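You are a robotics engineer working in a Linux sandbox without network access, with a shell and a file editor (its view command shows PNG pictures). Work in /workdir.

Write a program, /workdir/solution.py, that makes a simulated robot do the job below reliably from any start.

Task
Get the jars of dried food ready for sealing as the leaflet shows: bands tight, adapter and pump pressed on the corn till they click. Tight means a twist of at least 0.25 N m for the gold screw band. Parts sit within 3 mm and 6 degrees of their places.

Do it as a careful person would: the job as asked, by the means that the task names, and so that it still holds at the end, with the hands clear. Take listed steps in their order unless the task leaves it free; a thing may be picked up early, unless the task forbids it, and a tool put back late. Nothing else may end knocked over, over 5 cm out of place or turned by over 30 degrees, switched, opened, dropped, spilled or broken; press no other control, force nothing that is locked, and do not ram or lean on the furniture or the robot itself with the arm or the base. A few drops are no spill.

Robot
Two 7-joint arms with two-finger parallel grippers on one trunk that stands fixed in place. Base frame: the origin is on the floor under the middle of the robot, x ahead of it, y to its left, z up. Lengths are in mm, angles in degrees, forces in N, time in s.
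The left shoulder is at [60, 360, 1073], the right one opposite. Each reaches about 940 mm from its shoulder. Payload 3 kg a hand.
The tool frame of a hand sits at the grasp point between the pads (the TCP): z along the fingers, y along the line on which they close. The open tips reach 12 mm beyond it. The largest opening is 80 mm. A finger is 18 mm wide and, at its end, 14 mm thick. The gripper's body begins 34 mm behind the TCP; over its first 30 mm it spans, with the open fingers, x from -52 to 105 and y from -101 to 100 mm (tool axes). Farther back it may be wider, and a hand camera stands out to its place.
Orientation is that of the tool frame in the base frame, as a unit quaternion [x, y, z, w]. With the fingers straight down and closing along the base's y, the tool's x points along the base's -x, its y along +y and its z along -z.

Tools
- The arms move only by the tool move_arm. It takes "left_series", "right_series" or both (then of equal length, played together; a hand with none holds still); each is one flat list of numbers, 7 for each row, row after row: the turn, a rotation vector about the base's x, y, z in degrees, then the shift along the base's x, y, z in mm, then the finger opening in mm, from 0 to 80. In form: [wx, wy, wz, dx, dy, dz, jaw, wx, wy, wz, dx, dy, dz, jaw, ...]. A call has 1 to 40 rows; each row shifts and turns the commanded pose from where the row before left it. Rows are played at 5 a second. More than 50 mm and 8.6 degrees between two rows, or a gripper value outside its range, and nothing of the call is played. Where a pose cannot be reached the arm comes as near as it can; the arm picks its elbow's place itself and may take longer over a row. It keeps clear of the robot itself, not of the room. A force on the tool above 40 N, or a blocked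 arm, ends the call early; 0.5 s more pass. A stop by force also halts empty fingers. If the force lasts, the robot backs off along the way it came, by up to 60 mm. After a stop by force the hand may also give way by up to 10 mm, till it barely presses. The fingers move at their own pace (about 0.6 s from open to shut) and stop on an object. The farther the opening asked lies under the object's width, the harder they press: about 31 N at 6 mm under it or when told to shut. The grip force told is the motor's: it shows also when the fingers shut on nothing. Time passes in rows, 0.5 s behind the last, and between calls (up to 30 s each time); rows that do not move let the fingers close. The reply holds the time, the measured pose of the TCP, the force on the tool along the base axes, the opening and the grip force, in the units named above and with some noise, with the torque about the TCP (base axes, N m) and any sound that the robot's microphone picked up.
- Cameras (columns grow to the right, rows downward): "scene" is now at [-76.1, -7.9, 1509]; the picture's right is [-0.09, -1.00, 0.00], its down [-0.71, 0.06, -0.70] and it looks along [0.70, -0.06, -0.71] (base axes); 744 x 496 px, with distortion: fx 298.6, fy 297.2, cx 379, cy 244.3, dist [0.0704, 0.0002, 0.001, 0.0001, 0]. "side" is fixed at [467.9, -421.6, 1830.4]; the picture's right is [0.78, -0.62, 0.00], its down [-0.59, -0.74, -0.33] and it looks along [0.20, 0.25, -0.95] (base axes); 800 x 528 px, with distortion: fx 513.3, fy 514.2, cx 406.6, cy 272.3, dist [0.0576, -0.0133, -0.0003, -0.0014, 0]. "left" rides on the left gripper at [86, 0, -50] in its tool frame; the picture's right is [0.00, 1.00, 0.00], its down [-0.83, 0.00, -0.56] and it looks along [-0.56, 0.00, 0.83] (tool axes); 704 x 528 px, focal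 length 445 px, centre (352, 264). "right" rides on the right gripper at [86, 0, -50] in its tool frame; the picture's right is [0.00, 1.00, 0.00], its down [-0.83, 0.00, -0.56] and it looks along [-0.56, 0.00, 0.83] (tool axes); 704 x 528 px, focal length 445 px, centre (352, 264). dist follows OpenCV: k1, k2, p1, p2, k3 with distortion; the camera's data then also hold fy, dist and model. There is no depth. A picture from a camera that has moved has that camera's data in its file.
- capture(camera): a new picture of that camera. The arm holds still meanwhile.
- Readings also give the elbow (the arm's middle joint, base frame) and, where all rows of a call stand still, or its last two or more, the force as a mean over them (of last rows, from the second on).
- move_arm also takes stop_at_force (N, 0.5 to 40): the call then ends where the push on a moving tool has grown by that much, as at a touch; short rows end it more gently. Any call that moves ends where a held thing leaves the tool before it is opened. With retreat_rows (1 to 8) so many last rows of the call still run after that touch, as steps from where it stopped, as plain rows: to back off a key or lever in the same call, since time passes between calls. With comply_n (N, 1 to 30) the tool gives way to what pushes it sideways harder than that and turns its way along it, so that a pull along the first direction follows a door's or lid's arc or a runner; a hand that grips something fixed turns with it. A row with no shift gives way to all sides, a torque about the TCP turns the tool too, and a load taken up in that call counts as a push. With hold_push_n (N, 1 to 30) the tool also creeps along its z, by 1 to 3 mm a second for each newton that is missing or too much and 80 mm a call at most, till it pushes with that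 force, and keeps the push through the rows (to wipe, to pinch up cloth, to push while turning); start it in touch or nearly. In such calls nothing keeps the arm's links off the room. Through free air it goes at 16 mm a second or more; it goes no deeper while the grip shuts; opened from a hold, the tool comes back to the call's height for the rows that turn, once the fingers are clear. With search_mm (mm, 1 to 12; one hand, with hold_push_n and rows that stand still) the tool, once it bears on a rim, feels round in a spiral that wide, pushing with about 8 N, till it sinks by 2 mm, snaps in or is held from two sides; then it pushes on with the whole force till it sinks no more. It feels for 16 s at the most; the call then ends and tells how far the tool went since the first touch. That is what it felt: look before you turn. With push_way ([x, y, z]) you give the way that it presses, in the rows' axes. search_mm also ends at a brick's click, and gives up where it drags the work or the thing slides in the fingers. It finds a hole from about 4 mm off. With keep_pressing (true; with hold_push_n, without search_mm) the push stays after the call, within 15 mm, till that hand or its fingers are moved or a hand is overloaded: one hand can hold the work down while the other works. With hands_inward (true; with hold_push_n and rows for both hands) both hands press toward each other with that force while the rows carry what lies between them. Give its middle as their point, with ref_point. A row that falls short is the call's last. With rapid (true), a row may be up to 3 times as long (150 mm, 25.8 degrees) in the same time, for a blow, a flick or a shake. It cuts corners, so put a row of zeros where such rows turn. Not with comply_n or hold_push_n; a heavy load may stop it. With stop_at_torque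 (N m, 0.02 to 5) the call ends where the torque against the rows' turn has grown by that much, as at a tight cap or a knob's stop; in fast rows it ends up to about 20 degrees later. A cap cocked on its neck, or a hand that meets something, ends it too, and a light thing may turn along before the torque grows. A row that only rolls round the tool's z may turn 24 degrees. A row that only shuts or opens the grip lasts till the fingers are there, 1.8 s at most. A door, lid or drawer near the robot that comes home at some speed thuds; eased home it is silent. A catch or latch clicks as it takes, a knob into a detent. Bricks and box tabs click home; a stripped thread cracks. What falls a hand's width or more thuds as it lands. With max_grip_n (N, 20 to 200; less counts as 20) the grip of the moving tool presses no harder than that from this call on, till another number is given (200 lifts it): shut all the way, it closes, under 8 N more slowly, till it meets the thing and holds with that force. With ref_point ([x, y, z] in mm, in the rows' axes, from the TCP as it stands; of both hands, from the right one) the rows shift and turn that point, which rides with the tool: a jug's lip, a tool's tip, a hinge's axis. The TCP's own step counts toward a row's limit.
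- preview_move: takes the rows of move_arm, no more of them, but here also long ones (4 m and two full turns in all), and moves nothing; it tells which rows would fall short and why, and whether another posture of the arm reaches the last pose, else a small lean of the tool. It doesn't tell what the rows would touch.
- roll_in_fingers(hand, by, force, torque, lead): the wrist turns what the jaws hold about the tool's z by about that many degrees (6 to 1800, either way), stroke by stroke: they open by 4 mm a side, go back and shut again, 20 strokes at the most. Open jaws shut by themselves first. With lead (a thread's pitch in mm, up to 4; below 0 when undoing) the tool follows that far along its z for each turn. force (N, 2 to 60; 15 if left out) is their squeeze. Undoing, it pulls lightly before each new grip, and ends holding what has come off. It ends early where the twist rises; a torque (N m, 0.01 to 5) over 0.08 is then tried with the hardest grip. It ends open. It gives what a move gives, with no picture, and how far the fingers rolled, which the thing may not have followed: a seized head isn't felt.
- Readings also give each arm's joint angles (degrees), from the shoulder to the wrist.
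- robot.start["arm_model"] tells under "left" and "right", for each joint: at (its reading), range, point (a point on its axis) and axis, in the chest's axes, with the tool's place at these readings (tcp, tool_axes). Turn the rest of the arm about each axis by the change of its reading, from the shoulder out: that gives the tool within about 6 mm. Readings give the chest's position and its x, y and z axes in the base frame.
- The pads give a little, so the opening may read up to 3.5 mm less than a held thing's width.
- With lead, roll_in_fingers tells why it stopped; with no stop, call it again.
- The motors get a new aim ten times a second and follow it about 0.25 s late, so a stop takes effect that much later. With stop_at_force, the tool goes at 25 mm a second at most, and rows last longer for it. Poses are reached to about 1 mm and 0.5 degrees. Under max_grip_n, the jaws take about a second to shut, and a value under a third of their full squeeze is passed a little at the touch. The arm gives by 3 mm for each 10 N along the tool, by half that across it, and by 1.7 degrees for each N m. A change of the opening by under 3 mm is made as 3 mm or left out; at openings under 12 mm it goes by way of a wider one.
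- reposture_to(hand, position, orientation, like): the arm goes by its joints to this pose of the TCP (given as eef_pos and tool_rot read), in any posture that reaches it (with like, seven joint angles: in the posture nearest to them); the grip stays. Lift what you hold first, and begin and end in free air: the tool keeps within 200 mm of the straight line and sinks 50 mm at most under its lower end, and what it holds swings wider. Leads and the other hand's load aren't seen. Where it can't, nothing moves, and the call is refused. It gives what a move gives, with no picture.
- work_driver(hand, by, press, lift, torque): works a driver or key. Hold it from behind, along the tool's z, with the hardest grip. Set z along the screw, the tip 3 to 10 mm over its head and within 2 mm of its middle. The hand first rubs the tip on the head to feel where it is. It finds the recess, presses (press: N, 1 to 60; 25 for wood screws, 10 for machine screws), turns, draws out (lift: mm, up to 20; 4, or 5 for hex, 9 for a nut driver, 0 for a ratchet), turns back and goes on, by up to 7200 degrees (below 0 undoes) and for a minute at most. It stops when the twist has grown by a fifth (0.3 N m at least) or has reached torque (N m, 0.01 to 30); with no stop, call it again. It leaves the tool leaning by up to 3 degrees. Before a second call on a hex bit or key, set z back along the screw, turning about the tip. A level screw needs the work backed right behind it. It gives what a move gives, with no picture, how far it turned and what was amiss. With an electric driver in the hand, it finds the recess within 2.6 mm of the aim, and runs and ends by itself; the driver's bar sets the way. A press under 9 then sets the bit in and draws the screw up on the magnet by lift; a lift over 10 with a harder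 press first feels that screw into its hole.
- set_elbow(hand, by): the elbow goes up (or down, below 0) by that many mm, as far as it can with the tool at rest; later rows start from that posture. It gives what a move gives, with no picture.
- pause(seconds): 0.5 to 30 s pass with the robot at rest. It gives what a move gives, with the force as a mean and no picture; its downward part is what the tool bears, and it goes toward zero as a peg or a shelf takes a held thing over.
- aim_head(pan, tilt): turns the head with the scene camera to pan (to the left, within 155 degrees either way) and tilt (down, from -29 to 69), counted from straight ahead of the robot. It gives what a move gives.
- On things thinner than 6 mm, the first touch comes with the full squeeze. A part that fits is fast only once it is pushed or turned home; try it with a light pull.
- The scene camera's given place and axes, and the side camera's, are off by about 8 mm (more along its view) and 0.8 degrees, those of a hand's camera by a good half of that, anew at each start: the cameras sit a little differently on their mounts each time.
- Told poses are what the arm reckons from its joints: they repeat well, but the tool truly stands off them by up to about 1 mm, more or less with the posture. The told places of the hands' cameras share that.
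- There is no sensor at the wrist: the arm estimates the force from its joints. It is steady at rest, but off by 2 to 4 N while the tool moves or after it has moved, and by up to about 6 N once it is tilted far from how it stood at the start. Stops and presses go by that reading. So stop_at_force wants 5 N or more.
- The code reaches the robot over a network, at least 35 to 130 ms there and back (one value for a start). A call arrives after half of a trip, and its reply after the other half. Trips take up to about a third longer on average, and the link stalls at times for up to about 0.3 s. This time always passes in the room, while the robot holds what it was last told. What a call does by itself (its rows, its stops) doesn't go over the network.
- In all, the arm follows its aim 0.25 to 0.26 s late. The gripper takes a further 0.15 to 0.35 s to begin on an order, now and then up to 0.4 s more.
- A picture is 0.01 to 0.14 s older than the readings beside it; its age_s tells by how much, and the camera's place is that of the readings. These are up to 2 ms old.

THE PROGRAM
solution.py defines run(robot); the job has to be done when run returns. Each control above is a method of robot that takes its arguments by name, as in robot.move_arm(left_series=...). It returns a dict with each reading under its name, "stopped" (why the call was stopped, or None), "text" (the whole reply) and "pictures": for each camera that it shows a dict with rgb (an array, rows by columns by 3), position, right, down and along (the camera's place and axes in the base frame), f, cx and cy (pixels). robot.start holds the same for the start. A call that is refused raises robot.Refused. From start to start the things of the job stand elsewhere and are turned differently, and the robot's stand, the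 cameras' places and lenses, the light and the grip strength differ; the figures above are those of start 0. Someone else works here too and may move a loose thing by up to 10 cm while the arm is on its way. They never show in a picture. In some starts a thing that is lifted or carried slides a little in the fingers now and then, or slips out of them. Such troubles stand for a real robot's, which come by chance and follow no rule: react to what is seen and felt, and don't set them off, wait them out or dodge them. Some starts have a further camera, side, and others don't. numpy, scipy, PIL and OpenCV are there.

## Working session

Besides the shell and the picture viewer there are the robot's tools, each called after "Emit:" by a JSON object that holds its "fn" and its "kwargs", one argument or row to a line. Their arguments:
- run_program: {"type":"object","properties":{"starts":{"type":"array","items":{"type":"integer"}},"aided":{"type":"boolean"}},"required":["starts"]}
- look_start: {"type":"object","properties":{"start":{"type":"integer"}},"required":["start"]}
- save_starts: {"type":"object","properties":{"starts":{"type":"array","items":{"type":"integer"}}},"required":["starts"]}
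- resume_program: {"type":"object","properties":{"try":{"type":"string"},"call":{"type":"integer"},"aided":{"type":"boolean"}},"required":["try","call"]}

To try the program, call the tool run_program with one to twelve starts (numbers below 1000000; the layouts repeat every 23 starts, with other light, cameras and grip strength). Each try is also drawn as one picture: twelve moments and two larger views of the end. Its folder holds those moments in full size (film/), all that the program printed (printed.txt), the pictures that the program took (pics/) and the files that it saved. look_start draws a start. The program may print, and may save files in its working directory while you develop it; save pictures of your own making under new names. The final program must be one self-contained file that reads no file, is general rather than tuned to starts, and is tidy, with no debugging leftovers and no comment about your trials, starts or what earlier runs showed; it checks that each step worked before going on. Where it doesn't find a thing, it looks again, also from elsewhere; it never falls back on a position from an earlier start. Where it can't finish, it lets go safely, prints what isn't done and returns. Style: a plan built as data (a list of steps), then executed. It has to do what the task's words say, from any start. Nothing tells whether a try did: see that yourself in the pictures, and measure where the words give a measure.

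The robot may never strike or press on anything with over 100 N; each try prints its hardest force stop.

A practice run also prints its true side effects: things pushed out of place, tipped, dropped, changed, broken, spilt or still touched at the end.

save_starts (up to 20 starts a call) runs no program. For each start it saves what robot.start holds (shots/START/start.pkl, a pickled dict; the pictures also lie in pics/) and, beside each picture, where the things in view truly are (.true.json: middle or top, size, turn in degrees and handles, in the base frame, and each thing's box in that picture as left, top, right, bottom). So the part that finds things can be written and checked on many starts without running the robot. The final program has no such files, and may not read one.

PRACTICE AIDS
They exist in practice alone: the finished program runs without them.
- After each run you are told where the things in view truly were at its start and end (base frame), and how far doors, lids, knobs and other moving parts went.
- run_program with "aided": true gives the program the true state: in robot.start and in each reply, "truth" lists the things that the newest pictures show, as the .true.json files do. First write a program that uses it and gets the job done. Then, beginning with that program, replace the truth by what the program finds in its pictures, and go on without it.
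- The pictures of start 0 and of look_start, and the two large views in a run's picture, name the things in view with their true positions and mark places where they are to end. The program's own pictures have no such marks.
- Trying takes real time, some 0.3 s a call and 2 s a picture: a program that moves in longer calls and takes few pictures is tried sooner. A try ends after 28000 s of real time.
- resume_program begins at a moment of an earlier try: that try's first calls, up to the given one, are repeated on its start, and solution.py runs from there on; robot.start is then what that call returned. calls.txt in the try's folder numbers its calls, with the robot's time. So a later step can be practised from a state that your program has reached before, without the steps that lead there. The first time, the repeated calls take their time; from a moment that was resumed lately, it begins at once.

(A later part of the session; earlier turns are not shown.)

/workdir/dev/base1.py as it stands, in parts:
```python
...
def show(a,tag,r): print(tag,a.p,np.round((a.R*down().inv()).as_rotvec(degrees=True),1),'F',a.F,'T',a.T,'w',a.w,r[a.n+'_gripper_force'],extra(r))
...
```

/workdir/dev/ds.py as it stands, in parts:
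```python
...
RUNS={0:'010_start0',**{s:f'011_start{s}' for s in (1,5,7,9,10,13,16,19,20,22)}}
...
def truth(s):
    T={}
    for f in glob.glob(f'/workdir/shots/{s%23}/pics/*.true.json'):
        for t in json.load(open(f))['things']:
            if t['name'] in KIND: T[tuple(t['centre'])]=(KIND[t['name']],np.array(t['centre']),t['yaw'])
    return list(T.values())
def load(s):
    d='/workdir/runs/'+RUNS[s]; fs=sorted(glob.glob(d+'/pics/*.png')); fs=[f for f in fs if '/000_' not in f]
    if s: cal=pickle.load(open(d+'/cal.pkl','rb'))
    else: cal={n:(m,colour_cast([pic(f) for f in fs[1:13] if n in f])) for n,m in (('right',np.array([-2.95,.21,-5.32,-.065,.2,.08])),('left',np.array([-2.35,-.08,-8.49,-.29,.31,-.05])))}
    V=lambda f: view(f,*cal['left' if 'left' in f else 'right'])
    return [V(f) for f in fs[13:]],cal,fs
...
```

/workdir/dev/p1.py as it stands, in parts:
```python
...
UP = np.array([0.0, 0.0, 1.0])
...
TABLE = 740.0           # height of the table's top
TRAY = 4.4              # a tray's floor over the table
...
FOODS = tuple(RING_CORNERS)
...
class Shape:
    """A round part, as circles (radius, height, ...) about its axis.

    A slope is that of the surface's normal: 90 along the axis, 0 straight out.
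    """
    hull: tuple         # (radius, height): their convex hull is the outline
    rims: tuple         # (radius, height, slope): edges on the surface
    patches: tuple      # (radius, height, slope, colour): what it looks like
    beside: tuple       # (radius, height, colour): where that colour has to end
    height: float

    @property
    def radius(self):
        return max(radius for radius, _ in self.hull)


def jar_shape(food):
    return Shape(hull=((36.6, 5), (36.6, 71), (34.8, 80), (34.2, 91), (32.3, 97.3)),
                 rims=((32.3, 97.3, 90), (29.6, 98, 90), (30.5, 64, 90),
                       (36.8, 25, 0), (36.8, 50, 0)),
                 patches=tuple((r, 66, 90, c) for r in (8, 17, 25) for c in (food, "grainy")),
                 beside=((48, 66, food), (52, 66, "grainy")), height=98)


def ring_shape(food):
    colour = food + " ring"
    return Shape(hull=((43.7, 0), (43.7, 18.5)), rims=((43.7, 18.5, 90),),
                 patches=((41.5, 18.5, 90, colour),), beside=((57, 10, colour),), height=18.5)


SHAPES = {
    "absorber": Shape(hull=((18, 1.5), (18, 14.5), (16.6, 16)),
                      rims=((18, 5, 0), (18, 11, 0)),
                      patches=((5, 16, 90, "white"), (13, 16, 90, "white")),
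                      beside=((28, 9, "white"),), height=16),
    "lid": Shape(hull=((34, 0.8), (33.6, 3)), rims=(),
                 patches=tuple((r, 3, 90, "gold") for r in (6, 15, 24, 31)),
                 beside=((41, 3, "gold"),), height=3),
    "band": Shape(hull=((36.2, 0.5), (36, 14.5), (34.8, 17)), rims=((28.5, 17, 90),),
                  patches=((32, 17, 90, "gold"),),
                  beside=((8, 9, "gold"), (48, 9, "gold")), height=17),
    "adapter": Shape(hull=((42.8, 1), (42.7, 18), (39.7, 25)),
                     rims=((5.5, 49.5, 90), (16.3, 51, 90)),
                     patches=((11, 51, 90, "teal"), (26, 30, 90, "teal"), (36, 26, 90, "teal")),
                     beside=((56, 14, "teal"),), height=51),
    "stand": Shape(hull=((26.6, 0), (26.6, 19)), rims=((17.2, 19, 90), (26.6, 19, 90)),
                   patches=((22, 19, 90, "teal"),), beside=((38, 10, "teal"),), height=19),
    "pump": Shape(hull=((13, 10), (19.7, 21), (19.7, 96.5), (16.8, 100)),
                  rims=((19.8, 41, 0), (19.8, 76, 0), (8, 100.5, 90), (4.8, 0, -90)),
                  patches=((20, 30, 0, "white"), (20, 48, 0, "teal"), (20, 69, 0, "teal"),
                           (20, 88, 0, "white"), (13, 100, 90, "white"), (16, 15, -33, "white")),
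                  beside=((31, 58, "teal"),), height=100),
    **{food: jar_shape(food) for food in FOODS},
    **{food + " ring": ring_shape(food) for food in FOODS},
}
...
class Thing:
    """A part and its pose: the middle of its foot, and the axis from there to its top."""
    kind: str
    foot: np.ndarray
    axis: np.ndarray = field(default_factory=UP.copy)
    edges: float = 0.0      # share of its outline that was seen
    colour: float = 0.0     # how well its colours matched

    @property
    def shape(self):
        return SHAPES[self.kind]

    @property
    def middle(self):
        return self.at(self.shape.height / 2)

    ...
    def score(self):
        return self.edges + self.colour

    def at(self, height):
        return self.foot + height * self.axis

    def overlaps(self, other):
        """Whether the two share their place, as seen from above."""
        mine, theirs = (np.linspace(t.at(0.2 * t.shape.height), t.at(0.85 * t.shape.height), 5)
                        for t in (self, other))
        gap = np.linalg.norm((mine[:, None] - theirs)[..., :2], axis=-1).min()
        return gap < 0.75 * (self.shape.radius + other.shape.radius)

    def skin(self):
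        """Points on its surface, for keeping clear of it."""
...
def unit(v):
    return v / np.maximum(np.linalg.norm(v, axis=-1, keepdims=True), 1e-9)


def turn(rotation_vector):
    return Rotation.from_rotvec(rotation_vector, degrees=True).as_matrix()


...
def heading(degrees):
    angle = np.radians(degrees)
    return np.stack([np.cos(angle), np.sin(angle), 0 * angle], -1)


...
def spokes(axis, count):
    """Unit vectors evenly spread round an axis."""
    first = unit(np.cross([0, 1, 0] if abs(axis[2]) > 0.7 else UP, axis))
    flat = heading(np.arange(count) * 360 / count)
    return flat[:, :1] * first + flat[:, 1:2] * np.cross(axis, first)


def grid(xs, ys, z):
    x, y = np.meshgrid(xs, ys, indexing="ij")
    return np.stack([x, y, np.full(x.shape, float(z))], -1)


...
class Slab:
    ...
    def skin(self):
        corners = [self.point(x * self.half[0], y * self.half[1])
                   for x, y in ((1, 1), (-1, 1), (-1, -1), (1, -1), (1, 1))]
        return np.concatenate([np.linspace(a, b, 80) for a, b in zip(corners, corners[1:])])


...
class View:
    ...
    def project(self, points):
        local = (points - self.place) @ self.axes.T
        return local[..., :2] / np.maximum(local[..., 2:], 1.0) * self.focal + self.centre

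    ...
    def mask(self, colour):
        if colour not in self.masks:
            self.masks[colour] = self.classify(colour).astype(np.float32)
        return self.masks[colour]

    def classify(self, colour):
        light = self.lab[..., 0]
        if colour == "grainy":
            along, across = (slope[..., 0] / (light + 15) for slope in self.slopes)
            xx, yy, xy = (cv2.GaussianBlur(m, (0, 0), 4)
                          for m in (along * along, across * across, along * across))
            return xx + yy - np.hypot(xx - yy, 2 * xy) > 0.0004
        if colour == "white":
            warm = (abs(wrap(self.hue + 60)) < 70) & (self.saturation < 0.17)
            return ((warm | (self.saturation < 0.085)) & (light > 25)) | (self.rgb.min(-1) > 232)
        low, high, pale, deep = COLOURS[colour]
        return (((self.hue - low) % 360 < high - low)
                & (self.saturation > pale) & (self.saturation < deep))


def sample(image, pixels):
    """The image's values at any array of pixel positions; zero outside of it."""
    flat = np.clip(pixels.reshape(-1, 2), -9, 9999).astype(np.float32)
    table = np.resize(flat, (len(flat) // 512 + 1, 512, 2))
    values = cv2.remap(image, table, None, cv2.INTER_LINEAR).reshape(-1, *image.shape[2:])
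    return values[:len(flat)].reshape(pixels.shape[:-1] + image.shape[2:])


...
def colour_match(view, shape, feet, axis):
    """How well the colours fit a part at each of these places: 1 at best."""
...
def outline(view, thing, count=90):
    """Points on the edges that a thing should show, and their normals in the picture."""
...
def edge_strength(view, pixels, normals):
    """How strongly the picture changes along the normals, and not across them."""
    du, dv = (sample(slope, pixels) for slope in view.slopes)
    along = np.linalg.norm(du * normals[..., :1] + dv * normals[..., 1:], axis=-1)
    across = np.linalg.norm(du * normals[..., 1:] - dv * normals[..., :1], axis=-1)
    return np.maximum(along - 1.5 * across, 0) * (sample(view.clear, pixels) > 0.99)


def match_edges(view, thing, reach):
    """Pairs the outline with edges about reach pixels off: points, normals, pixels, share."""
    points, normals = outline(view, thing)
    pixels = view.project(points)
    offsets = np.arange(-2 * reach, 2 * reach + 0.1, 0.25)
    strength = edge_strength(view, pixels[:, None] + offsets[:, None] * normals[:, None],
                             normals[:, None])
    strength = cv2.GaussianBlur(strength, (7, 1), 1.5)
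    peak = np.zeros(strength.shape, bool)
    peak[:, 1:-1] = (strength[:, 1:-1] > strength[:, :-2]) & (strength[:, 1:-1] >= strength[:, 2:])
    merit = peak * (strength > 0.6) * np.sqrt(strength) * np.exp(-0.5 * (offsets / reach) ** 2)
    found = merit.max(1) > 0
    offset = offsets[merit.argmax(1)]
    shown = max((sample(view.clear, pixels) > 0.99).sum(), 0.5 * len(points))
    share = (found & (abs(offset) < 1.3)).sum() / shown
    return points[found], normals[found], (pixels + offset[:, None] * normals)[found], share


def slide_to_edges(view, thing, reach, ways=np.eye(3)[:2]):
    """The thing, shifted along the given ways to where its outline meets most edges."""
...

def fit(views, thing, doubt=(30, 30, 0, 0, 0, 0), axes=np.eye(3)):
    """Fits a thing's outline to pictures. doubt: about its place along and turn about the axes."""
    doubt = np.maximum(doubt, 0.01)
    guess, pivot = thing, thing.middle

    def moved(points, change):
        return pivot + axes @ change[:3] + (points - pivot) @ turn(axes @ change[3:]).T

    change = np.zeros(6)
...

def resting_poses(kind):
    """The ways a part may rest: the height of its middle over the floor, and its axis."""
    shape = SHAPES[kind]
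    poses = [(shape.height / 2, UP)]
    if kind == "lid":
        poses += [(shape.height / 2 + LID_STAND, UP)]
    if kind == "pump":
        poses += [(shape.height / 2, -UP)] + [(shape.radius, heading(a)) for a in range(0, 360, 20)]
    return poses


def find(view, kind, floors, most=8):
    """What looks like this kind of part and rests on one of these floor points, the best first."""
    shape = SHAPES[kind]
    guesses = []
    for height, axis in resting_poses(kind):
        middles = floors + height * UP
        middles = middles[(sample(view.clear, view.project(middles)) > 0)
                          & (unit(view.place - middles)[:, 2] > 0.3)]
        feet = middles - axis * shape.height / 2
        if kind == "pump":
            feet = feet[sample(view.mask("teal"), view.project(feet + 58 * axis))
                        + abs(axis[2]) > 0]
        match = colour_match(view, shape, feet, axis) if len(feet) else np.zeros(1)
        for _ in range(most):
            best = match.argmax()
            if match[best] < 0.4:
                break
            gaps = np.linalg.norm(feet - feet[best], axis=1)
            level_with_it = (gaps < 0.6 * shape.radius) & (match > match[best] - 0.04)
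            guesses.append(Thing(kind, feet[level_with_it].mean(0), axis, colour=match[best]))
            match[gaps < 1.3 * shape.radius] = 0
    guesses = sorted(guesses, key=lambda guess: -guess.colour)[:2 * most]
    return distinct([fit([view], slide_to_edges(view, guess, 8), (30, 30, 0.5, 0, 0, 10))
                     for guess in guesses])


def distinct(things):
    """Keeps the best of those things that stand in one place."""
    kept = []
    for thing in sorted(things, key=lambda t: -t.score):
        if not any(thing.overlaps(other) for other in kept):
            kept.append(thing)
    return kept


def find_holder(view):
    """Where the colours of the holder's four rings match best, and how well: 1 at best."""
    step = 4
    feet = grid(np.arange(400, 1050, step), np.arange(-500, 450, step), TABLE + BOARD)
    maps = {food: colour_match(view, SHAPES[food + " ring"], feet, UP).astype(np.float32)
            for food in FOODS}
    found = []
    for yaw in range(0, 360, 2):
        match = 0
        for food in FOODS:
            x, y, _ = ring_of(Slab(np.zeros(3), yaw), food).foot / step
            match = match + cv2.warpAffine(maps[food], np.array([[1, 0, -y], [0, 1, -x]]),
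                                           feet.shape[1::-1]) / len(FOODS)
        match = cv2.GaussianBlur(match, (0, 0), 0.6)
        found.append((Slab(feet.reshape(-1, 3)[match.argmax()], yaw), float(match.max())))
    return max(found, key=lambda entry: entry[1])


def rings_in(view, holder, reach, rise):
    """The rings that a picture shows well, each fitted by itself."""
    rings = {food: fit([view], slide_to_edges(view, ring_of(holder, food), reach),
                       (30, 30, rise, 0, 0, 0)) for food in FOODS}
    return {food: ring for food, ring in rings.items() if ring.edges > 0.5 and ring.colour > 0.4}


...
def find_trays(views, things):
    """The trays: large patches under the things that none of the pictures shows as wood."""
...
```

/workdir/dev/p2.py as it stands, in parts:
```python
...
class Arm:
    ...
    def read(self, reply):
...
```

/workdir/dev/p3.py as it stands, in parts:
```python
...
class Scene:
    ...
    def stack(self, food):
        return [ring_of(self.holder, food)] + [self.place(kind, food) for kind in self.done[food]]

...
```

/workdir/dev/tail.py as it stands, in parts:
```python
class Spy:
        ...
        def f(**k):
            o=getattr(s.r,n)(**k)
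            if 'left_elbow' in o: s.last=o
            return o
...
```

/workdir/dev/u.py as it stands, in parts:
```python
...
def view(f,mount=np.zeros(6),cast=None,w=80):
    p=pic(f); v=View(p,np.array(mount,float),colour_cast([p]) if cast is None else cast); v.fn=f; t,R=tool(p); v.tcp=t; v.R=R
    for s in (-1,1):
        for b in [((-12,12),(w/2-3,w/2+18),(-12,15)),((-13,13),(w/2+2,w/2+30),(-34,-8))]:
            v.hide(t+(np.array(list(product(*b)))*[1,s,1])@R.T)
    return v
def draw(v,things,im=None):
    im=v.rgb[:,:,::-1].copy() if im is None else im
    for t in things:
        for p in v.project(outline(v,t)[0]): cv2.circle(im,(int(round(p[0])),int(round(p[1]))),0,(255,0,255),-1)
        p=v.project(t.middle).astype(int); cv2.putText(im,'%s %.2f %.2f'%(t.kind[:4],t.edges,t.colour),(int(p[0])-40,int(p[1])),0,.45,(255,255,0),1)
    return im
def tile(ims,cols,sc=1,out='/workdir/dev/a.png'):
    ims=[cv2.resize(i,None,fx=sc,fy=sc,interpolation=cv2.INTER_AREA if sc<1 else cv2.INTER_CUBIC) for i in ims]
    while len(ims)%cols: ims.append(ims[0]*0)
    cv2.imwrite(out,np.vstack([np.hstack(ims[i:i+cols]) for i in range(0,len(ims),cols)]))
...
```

View /workdir/dev/a.png

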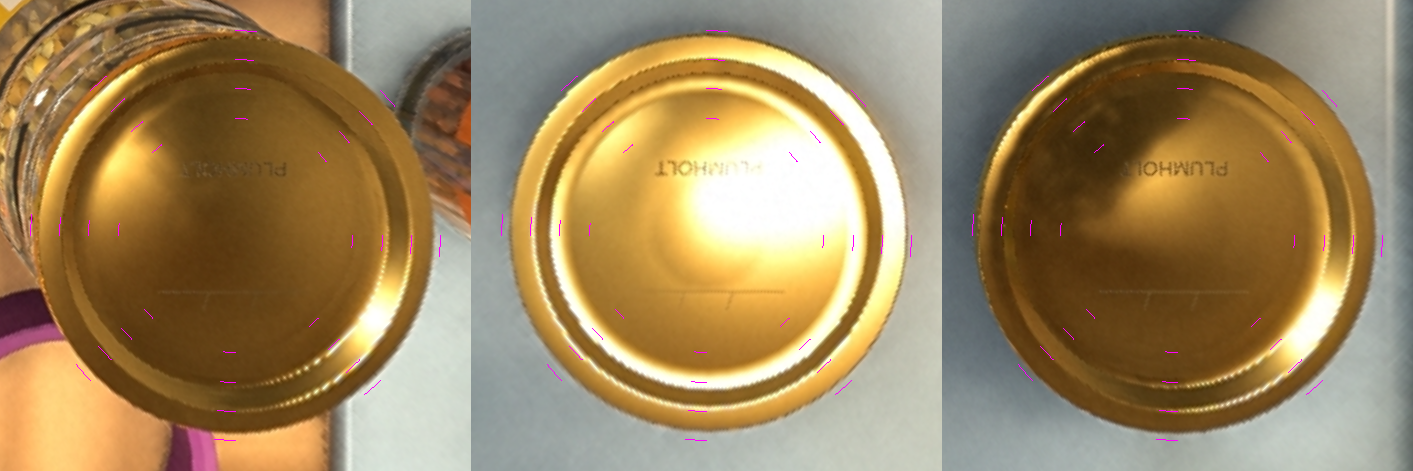

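```bash
cd /workdir/dev && python3 - <<'E'
s=open('p1.py').read()
s=s.replace('''    height: float

    @property
    def radius''','''    height: float
    crisp: float        # the share of its edges that a good picture shows

    @property
    def radius''')
s=s.replace('(52, 66, "grainy")), height=98)','(52, 66, "grainy")), height=98, crisp=0.7)')
s=s.replace('''patches=((41.5, 18.5, 90, colour),), beside=((57, 10, colour),), height=18.5)''','''patches=((41.5, 18.5, 90, colour),),
                 beside=((57, 10, colour),), height=18.5, crisp=0.9)''')
a=s.index('SHAPES = {'); b=s.index('    **{food: jar_shape')
s=s[:a]+'''SHAPES = {
    "absorber": Shape(hull=((18, 1.5), (18, 14.5), (16.6, 16)),
                      rims=((18, 5, 0), (18, 11, 0)),
                      patches=((5, 16, 90, "bright"), (13, 16, 90, "bright")),
                      beside=((23, 9, "bright"),), height=16, crisp=0.85),
    "lid": Shape(hull=((33.9, 0.8), (33.5, 3)), rims=((29.6, 3, 90), (26.6, 1.8, 90)),
                 patches=tuple((r, 3, 90, "gold") for r in (6, 15, 24, 31)),
                 beside=((41, 3, "gold"),), height=3, crisp=0.9),
    "band": Shape(hull=((36.2, 0.5), (36, 14.5), (34.8, 17)), rims=((28.5, 17, 90),),
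                  patches=((32, 17, 90, "gold"),),
                  beside=((8, 9, "gold"), (48, 9, "gold")), height=17, crisp=0.95),
    "adapter": Shape(hull=((42.8, 1), (42.7, 18), (39.7, 25)),
                     rims=((5.5, 49.5, 90), (16.3, 51, 90)),
                     patches=((11, 51, 90, "teal"), (26, 30, 90, "teal"), (36, 26, 90, "teal")),
                     beside=((56, 14, "teal"),), height=51, crisp=0.85),
    "stand": Shape(hull=((26.6, 0), (26.6, 19)), rims=((17.2, 19, 90), (26.6, 19, 90)),
                   patches=((22, 19, 90, "teal"),),
                   beside=((38, 10, "teal"),), height=19, crisp=0.85),
    "pump": Shape(hull=((13, 10), (19.7, 21), (19.7, 96.5), (16.8, 100)),
                  rims=((19.8, 41, 0), (19.8, 76, 0), (8, 100.5, 90), (16.8, 100, 90)),
                  patches=((20, 30, 0, "white"), (20, 48, 0, "teal"), (20, 69, 0, "teal"),
                           (20, 88, 0, "white"), (13, 100, 90, "white"), (3, 100, 90, "teal")),
                  beside=((31, 58, "teal"),), height=100, crisp=0.75),
'''+s[b:]
s=s.replace('''    edges: float = 0.0      # share of its outline that was seen
    colour: float = 0.0     # how well its colours matched''','''    edges: float = 0.0      # how well its edges matched the picture: about 1 at best
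    colour: float = 0.0     # how well its colours did''')
s=s.replace("return self.edges + self.colour","return 2 * self.edges + self.colour")
s=s.replace('''        if colour == "white":''','''        if colour == "bright":
            around = cv2.blur(cv2.blur(light, (111, 111)), (111, 111))
            return self.mask("white") * (light > np.minimum(1.08 * around, 98))
        if colour == "white":''')
s=s.replace("(self.saturation < 0.085)","(self.saturation < 0.11)")
s=s.replace("share = (found & (abs(offset) < 1.3)).sum() / shown","share = (found & (abs(offset) < 1.3)).sum() / shown / thing.shape.crisp")
s=s.replace('''poses += [(shape.height / 2, -UP)] + [(shape.radius, heading(a)) for a in range(0, 360, 20)]''','''poses += [(shape.radius, heading(angle)) for angle in range(0, 360, 15)]''')
# single-view fit
a=s.index('def fit(views'); b=s.index('def resting_poses')
s=s[:a]+'''def fit(view, thing, doubt=(30, 30, 0, 0, 0, 10), axes=np.eye(3)):
    """Fits a thing's outline to a picture. doubt: about its place along and turn about the axes."""
    doubt = np.maximum(doubt, 0.01)
    guess, pivot = thing, thing.middle

    def moved(points, change):
        return pivot + axes @ change[:3] + (points - pivot) @ turn(axes @ change[3:]).T

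    change = np.zeros(6)
    for reach in (3, 2, 1.5, 1):
        points, normals, pixels, _ = match_edges(view, thing, reach)
        first = pivot + (points - pivot - axes @ change[:3]) @ turn(axes @ change[3:])
        now = view.project(points)
        rows = np.stack([((view.project(moved(first, change + step)) - now) * normals).sum(1) * 100
                         for step in np.eye(6) / 100], 1)
        misses, step = ((pixels - now) * normals).sum(1), np.zeros(6)
        for _ in range(5):
            weighted = rows.T * 0.3 / (1 + ((misses - rows @ step) / (0.5 * reach)) ** 2)
            step = np.linalg.solve(weighted @ rows + np.diag(doubt ** -2),
                                   weighted @ misses - change / doubt ** 2)
        change = change + step
        thing = replace(guess, foot=moved(guess.foot, change),
                        axis=turn(axes @ change[3:]) @ guess.axis)
    return replace(thing, edges=match_edges(view, thing, 1)[3],
                   colour=float(colour_match(view, thing.shape, thing.foot, thing.axis)))


'''+s[b:]
a=s.index('    guesses = sorted(guesses'); b=s.index('def find_holder')
s=s[:a]+'''    guesses = sorted(guesses, key=lambda guess: -guess.colour)[:2 * most]
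    things = [fit(view, slide_to_edges(view, guess, 8)) for guess in guesses]
    return [thing for thing in things if thing.edges > 0.7 and thing.colour > 0.45]


def find_parts(views, kinds, floors):
    """The parts that these pictures show. Of two in one place, the one seen more often counts."""
    sightings = [[thing for kind in kinds for thing in find(view, kind, floors)] for view in views]

    def support(thing):
        return thing.score + sum(
            max([other.score - 1.5 for other in seen if other.kind == thing.kind
                 and np.linalg.norm(other.foot - thing.foot) < 4], default=0)
            for seen in sightings)

    kept = []
    for thing in sorted(sum(sightings, []), key=support, reverse=True):
        if not any(thing.overlaps(other) for other in kept):
            kept.append(thing)
    return kept


'''+s[b:]
s=s.replace("fit([view], slide_to_edges(view, ring_of","fit(view, slide_to_edges(view, ring_of")
s=s.replace("rests on one of these floor points, the best first.","rests on one of these floor points.")
open('p1.py','w').write(s)
E
cat > t13.py <<'E'
from ds import *
from multiprocessing import Pool
def one(s):
    cv2.setNumThreads(1)
    vs,cal,fs=load(s); floors=grid(np.arange(400,1060,5),np.arange(-760,700,5),TABLE+TRAY).reshape(-1,3)
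    ts=find_parts(vs,FOODS+('absorber','lid','band','adapter','stand','pump'),floors); tr=truth(s); o=f'{s}:'
    for k,c,_ in tr:
        if not any(t.kind==k and np.linalg.norm(t.middle-c)<6 for t in ts) and not(s in(1,16,22) and k in('lid','band')): o+=f' MISS {k}{c[:2]}'
    for t in ts:
        if t.kind in('adapter','stand') and t.edges>.8: continue
        if not any(t.kind==k and np.linalg.norm(t.middle-c)<6 for k,c,_ in tr): o+=f' {t.kind}{t.middle.astype(int)}{t.axis.round(1) if t.kind=="pump" else ""} {t.edges:.2f} {t.colour:.2f};'
    return o+' trays '+' '.join('%d,%d,%d(%dx%d)'%(*t.middle[:2],t.yaw,*t.half) for t in find_trays(vs,ts))
if __name__=='__main__': print(*Pool(2).map(one,RUNS),sep='\n')
E
time OMP_NUM_THREADS=1 python3 t13.py
```

```text
0: pump[833 252 764][-0.1  1.   0. ] 1.09 0.94; trays 696,185,90(155x168) 695,-426,90(156x167)
1: pump[815 169 764][ 0.1 -1.   0. ] 1.05 0.90; trays 691,133,0(167x155)
5: pump[842 334 764][1. 0. 0.] 1.16 0.87; trays 744,329,90(159x167) 717,-276,0(166x156)
7: pump[855 250 794][0. 0. 1.] 0.92 0.92; trays 754,-315,90(157x166) 748,296,2(166x160)
9: pump[845 363 764][ 0.1 -1.   0. ] 1.07 0.95; trays 705,335,1(167x159) 681,-274,2(167x157)
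10: pump[901 109 794][-0. -0.  1.] 1.21 1.00; trays 741,143,2(169x156) 733,-465,87(157x167)
13: pump[897 122 794][0. 0. 1.] 1.24 0.81; trays 744,183,90(157x166) 736,-413,88(156x167)
16: pump[871 170 764][0.1 1.  0. ] 1.15 0.94; trays 749,142,3(167x158)
19: pump[844 244 764][0.9 0.3 0. ] 1.23 0.64; lid[573 107 745] 0.70 0.51; trays 744,227,90(163x166) 744,-374,90(156x166)
20: pump[943 236 764][-0. -1.  0.] 1.17 0.90; trays 646,-425,90(157x166) 644,182,0(165x156)
22: pump[889 188 764][-0. -1.  0.] 1.07 0.92; trays 746,131,90(159x168)
real	0m57.692s
user	1m41.874s
sys	0m1.771s
```

```bash
cd /workdir/dev && cat > t16.py <<'E'
from ds import *
P={0:(833,252,97),1:(816,154,95),5:(842,334,2),9:(845,363,-85),16:(871,170,82),19:(844,244,17),20:(943,236,-90),22:(889,188,-91)}
def graded(v,t):
    p,n=outline(v,t); h=(p-t.foot)@t.axis; e=edge_strength(v,v.project(p),n); m=(h<20)|(h>96); return (e/(e+2))[m].mean()
def dark(v,t):
    L=lambda h,r: np.median(sample(v.lab[...,0],v.project(t.at(h)+r*unit(v.place-t.at(h)-((v.place-t.at(h))@t.axis)*t.axis)+1.5*spokes(UP,6))))
    return L(4,3)/L(30,19)
ims=[]
for s,(x,y,a) in P.items():
    vs,cal,fs=load(s); o=f'{s}: '
    if s==0: vs=vs[:4]+[view(f'../runs/004_start0/pics/{n}_left.png',CL,cal['left'][1]) for n in ('064','067','069')]
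    for i,v in enumerate(vs):
        t=Thing('pump',np.array([x,y,764.1 if s!=20 else 759.7])-50*heading(a),heading(a))
        if sample(v.clear,v.project(t.skin())).mean()<.95: continue
        t=fit(v,slide_to_edges(v,t,3)); f=fit(v,slide_to_edges(v,Thing('pump',t.at(117),-t.axis),3))
        o+='e %.2f/%.2f g %.2f/%.2f d %.2f/%.2f | '%(t.edges,f.edges,graded(v,t),graded(v,f),dark(v,t),dark(v,f))
        if i==2:
            c=v.project(t.middle).astype(int); ims.append(draw(v,[t])[c[1]-80:c[1]+80,c[0]-80:c[0]+80])
    print(o)
tile(ims,4,2.2)
E
python3 t16.py
```

```text
0: e 1.13/0.76 g 0.43/0.36 d 0.32/0.63 | e 1.10/1.05 g 0.47/0.27 d 0.41/0.25 | e 0.63/0.90 g 0.36/0.31 d 0.58/0.67 | e 0.89/0.92 g 0.39/0.18 d 0.47/0.31 | e 0.91/1.05 g 0.62/0.36 d 1.00/0.12 | e 0.97/0.90 g 0.47/0.18 d 0.34/0.44 | 
1: e 1.04/0.66 g 0.39/0.28 d 0.21/0.54 | e 0.80/1.05 g 0.53/0.28 d 0.95/0.25 | e 0.76/0.95 g 0.51/0.36 d 0.92/0.39 | 
5: e 1.14/1.04 g 0.51/0.26 d 0.31/0.53 | e 1.12/1.06 g 0.42/0.32 d 0.28/0.64 | 
9: e 1.15/1.07 g 0.54/0.30 d 0.32/0.65 | e 1.07/0.75 g 0.34/0.30 d 0.29/0.87 | 
16: e 1.15/0.81 g 0.65/0.31 d 0.24/0.47 | e 0.64/0.76 g 0.32/0.24 d 0.91/0.19 | 
19: e 1.21/1.09 g 0.60/0.30 d 0.28/0.38 | e 1.04/1.04 g 0.36/0.33 d 0.26/0.52 | 
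20: 
22: e 0.76/1.12 g 0.52/0.38 d 0.77/0.51 | e 1.07/0.79 g 0.31/0.33 d 0.25/0.76 | 
```

View /workdir/dev/a.png

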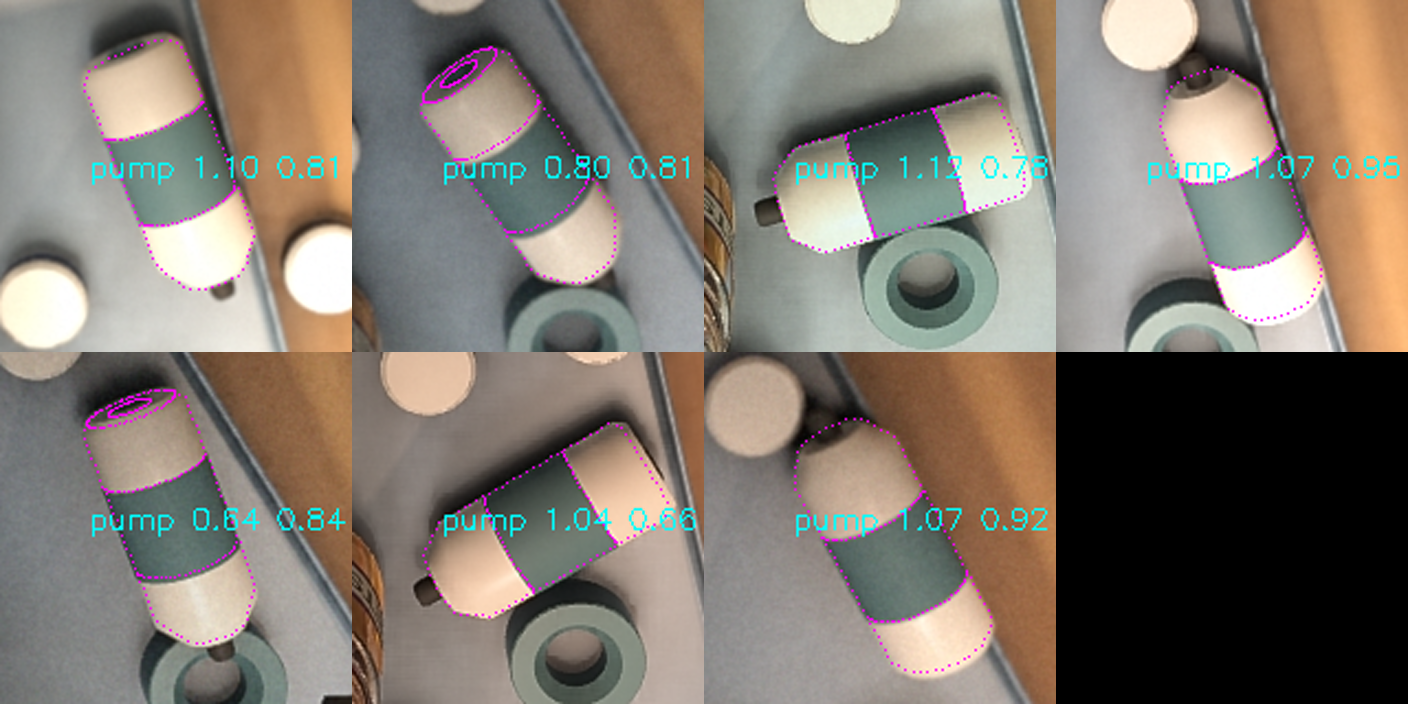

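```bash
cd /workdir; ls; ls dev
```

```text
dev
pics
runs
shots
solution.py
start0
a.png
b.png
base0.py
base1.py
det.pkl
ds.py
leaf.png
m2.py
mont.py
p1.py
p2.py
p3.py
side0.png
side12.png
side18.png
side6.png
t1.py
t10.py
t11.py
t12.py
t13.py
t14.py
t15.py
t16.py
t2.py
t3.py
t4.py
t5.py
t6.py
t7.py
t8.py
t9.py
tail.py
tile.py
u.py
v0.py
```

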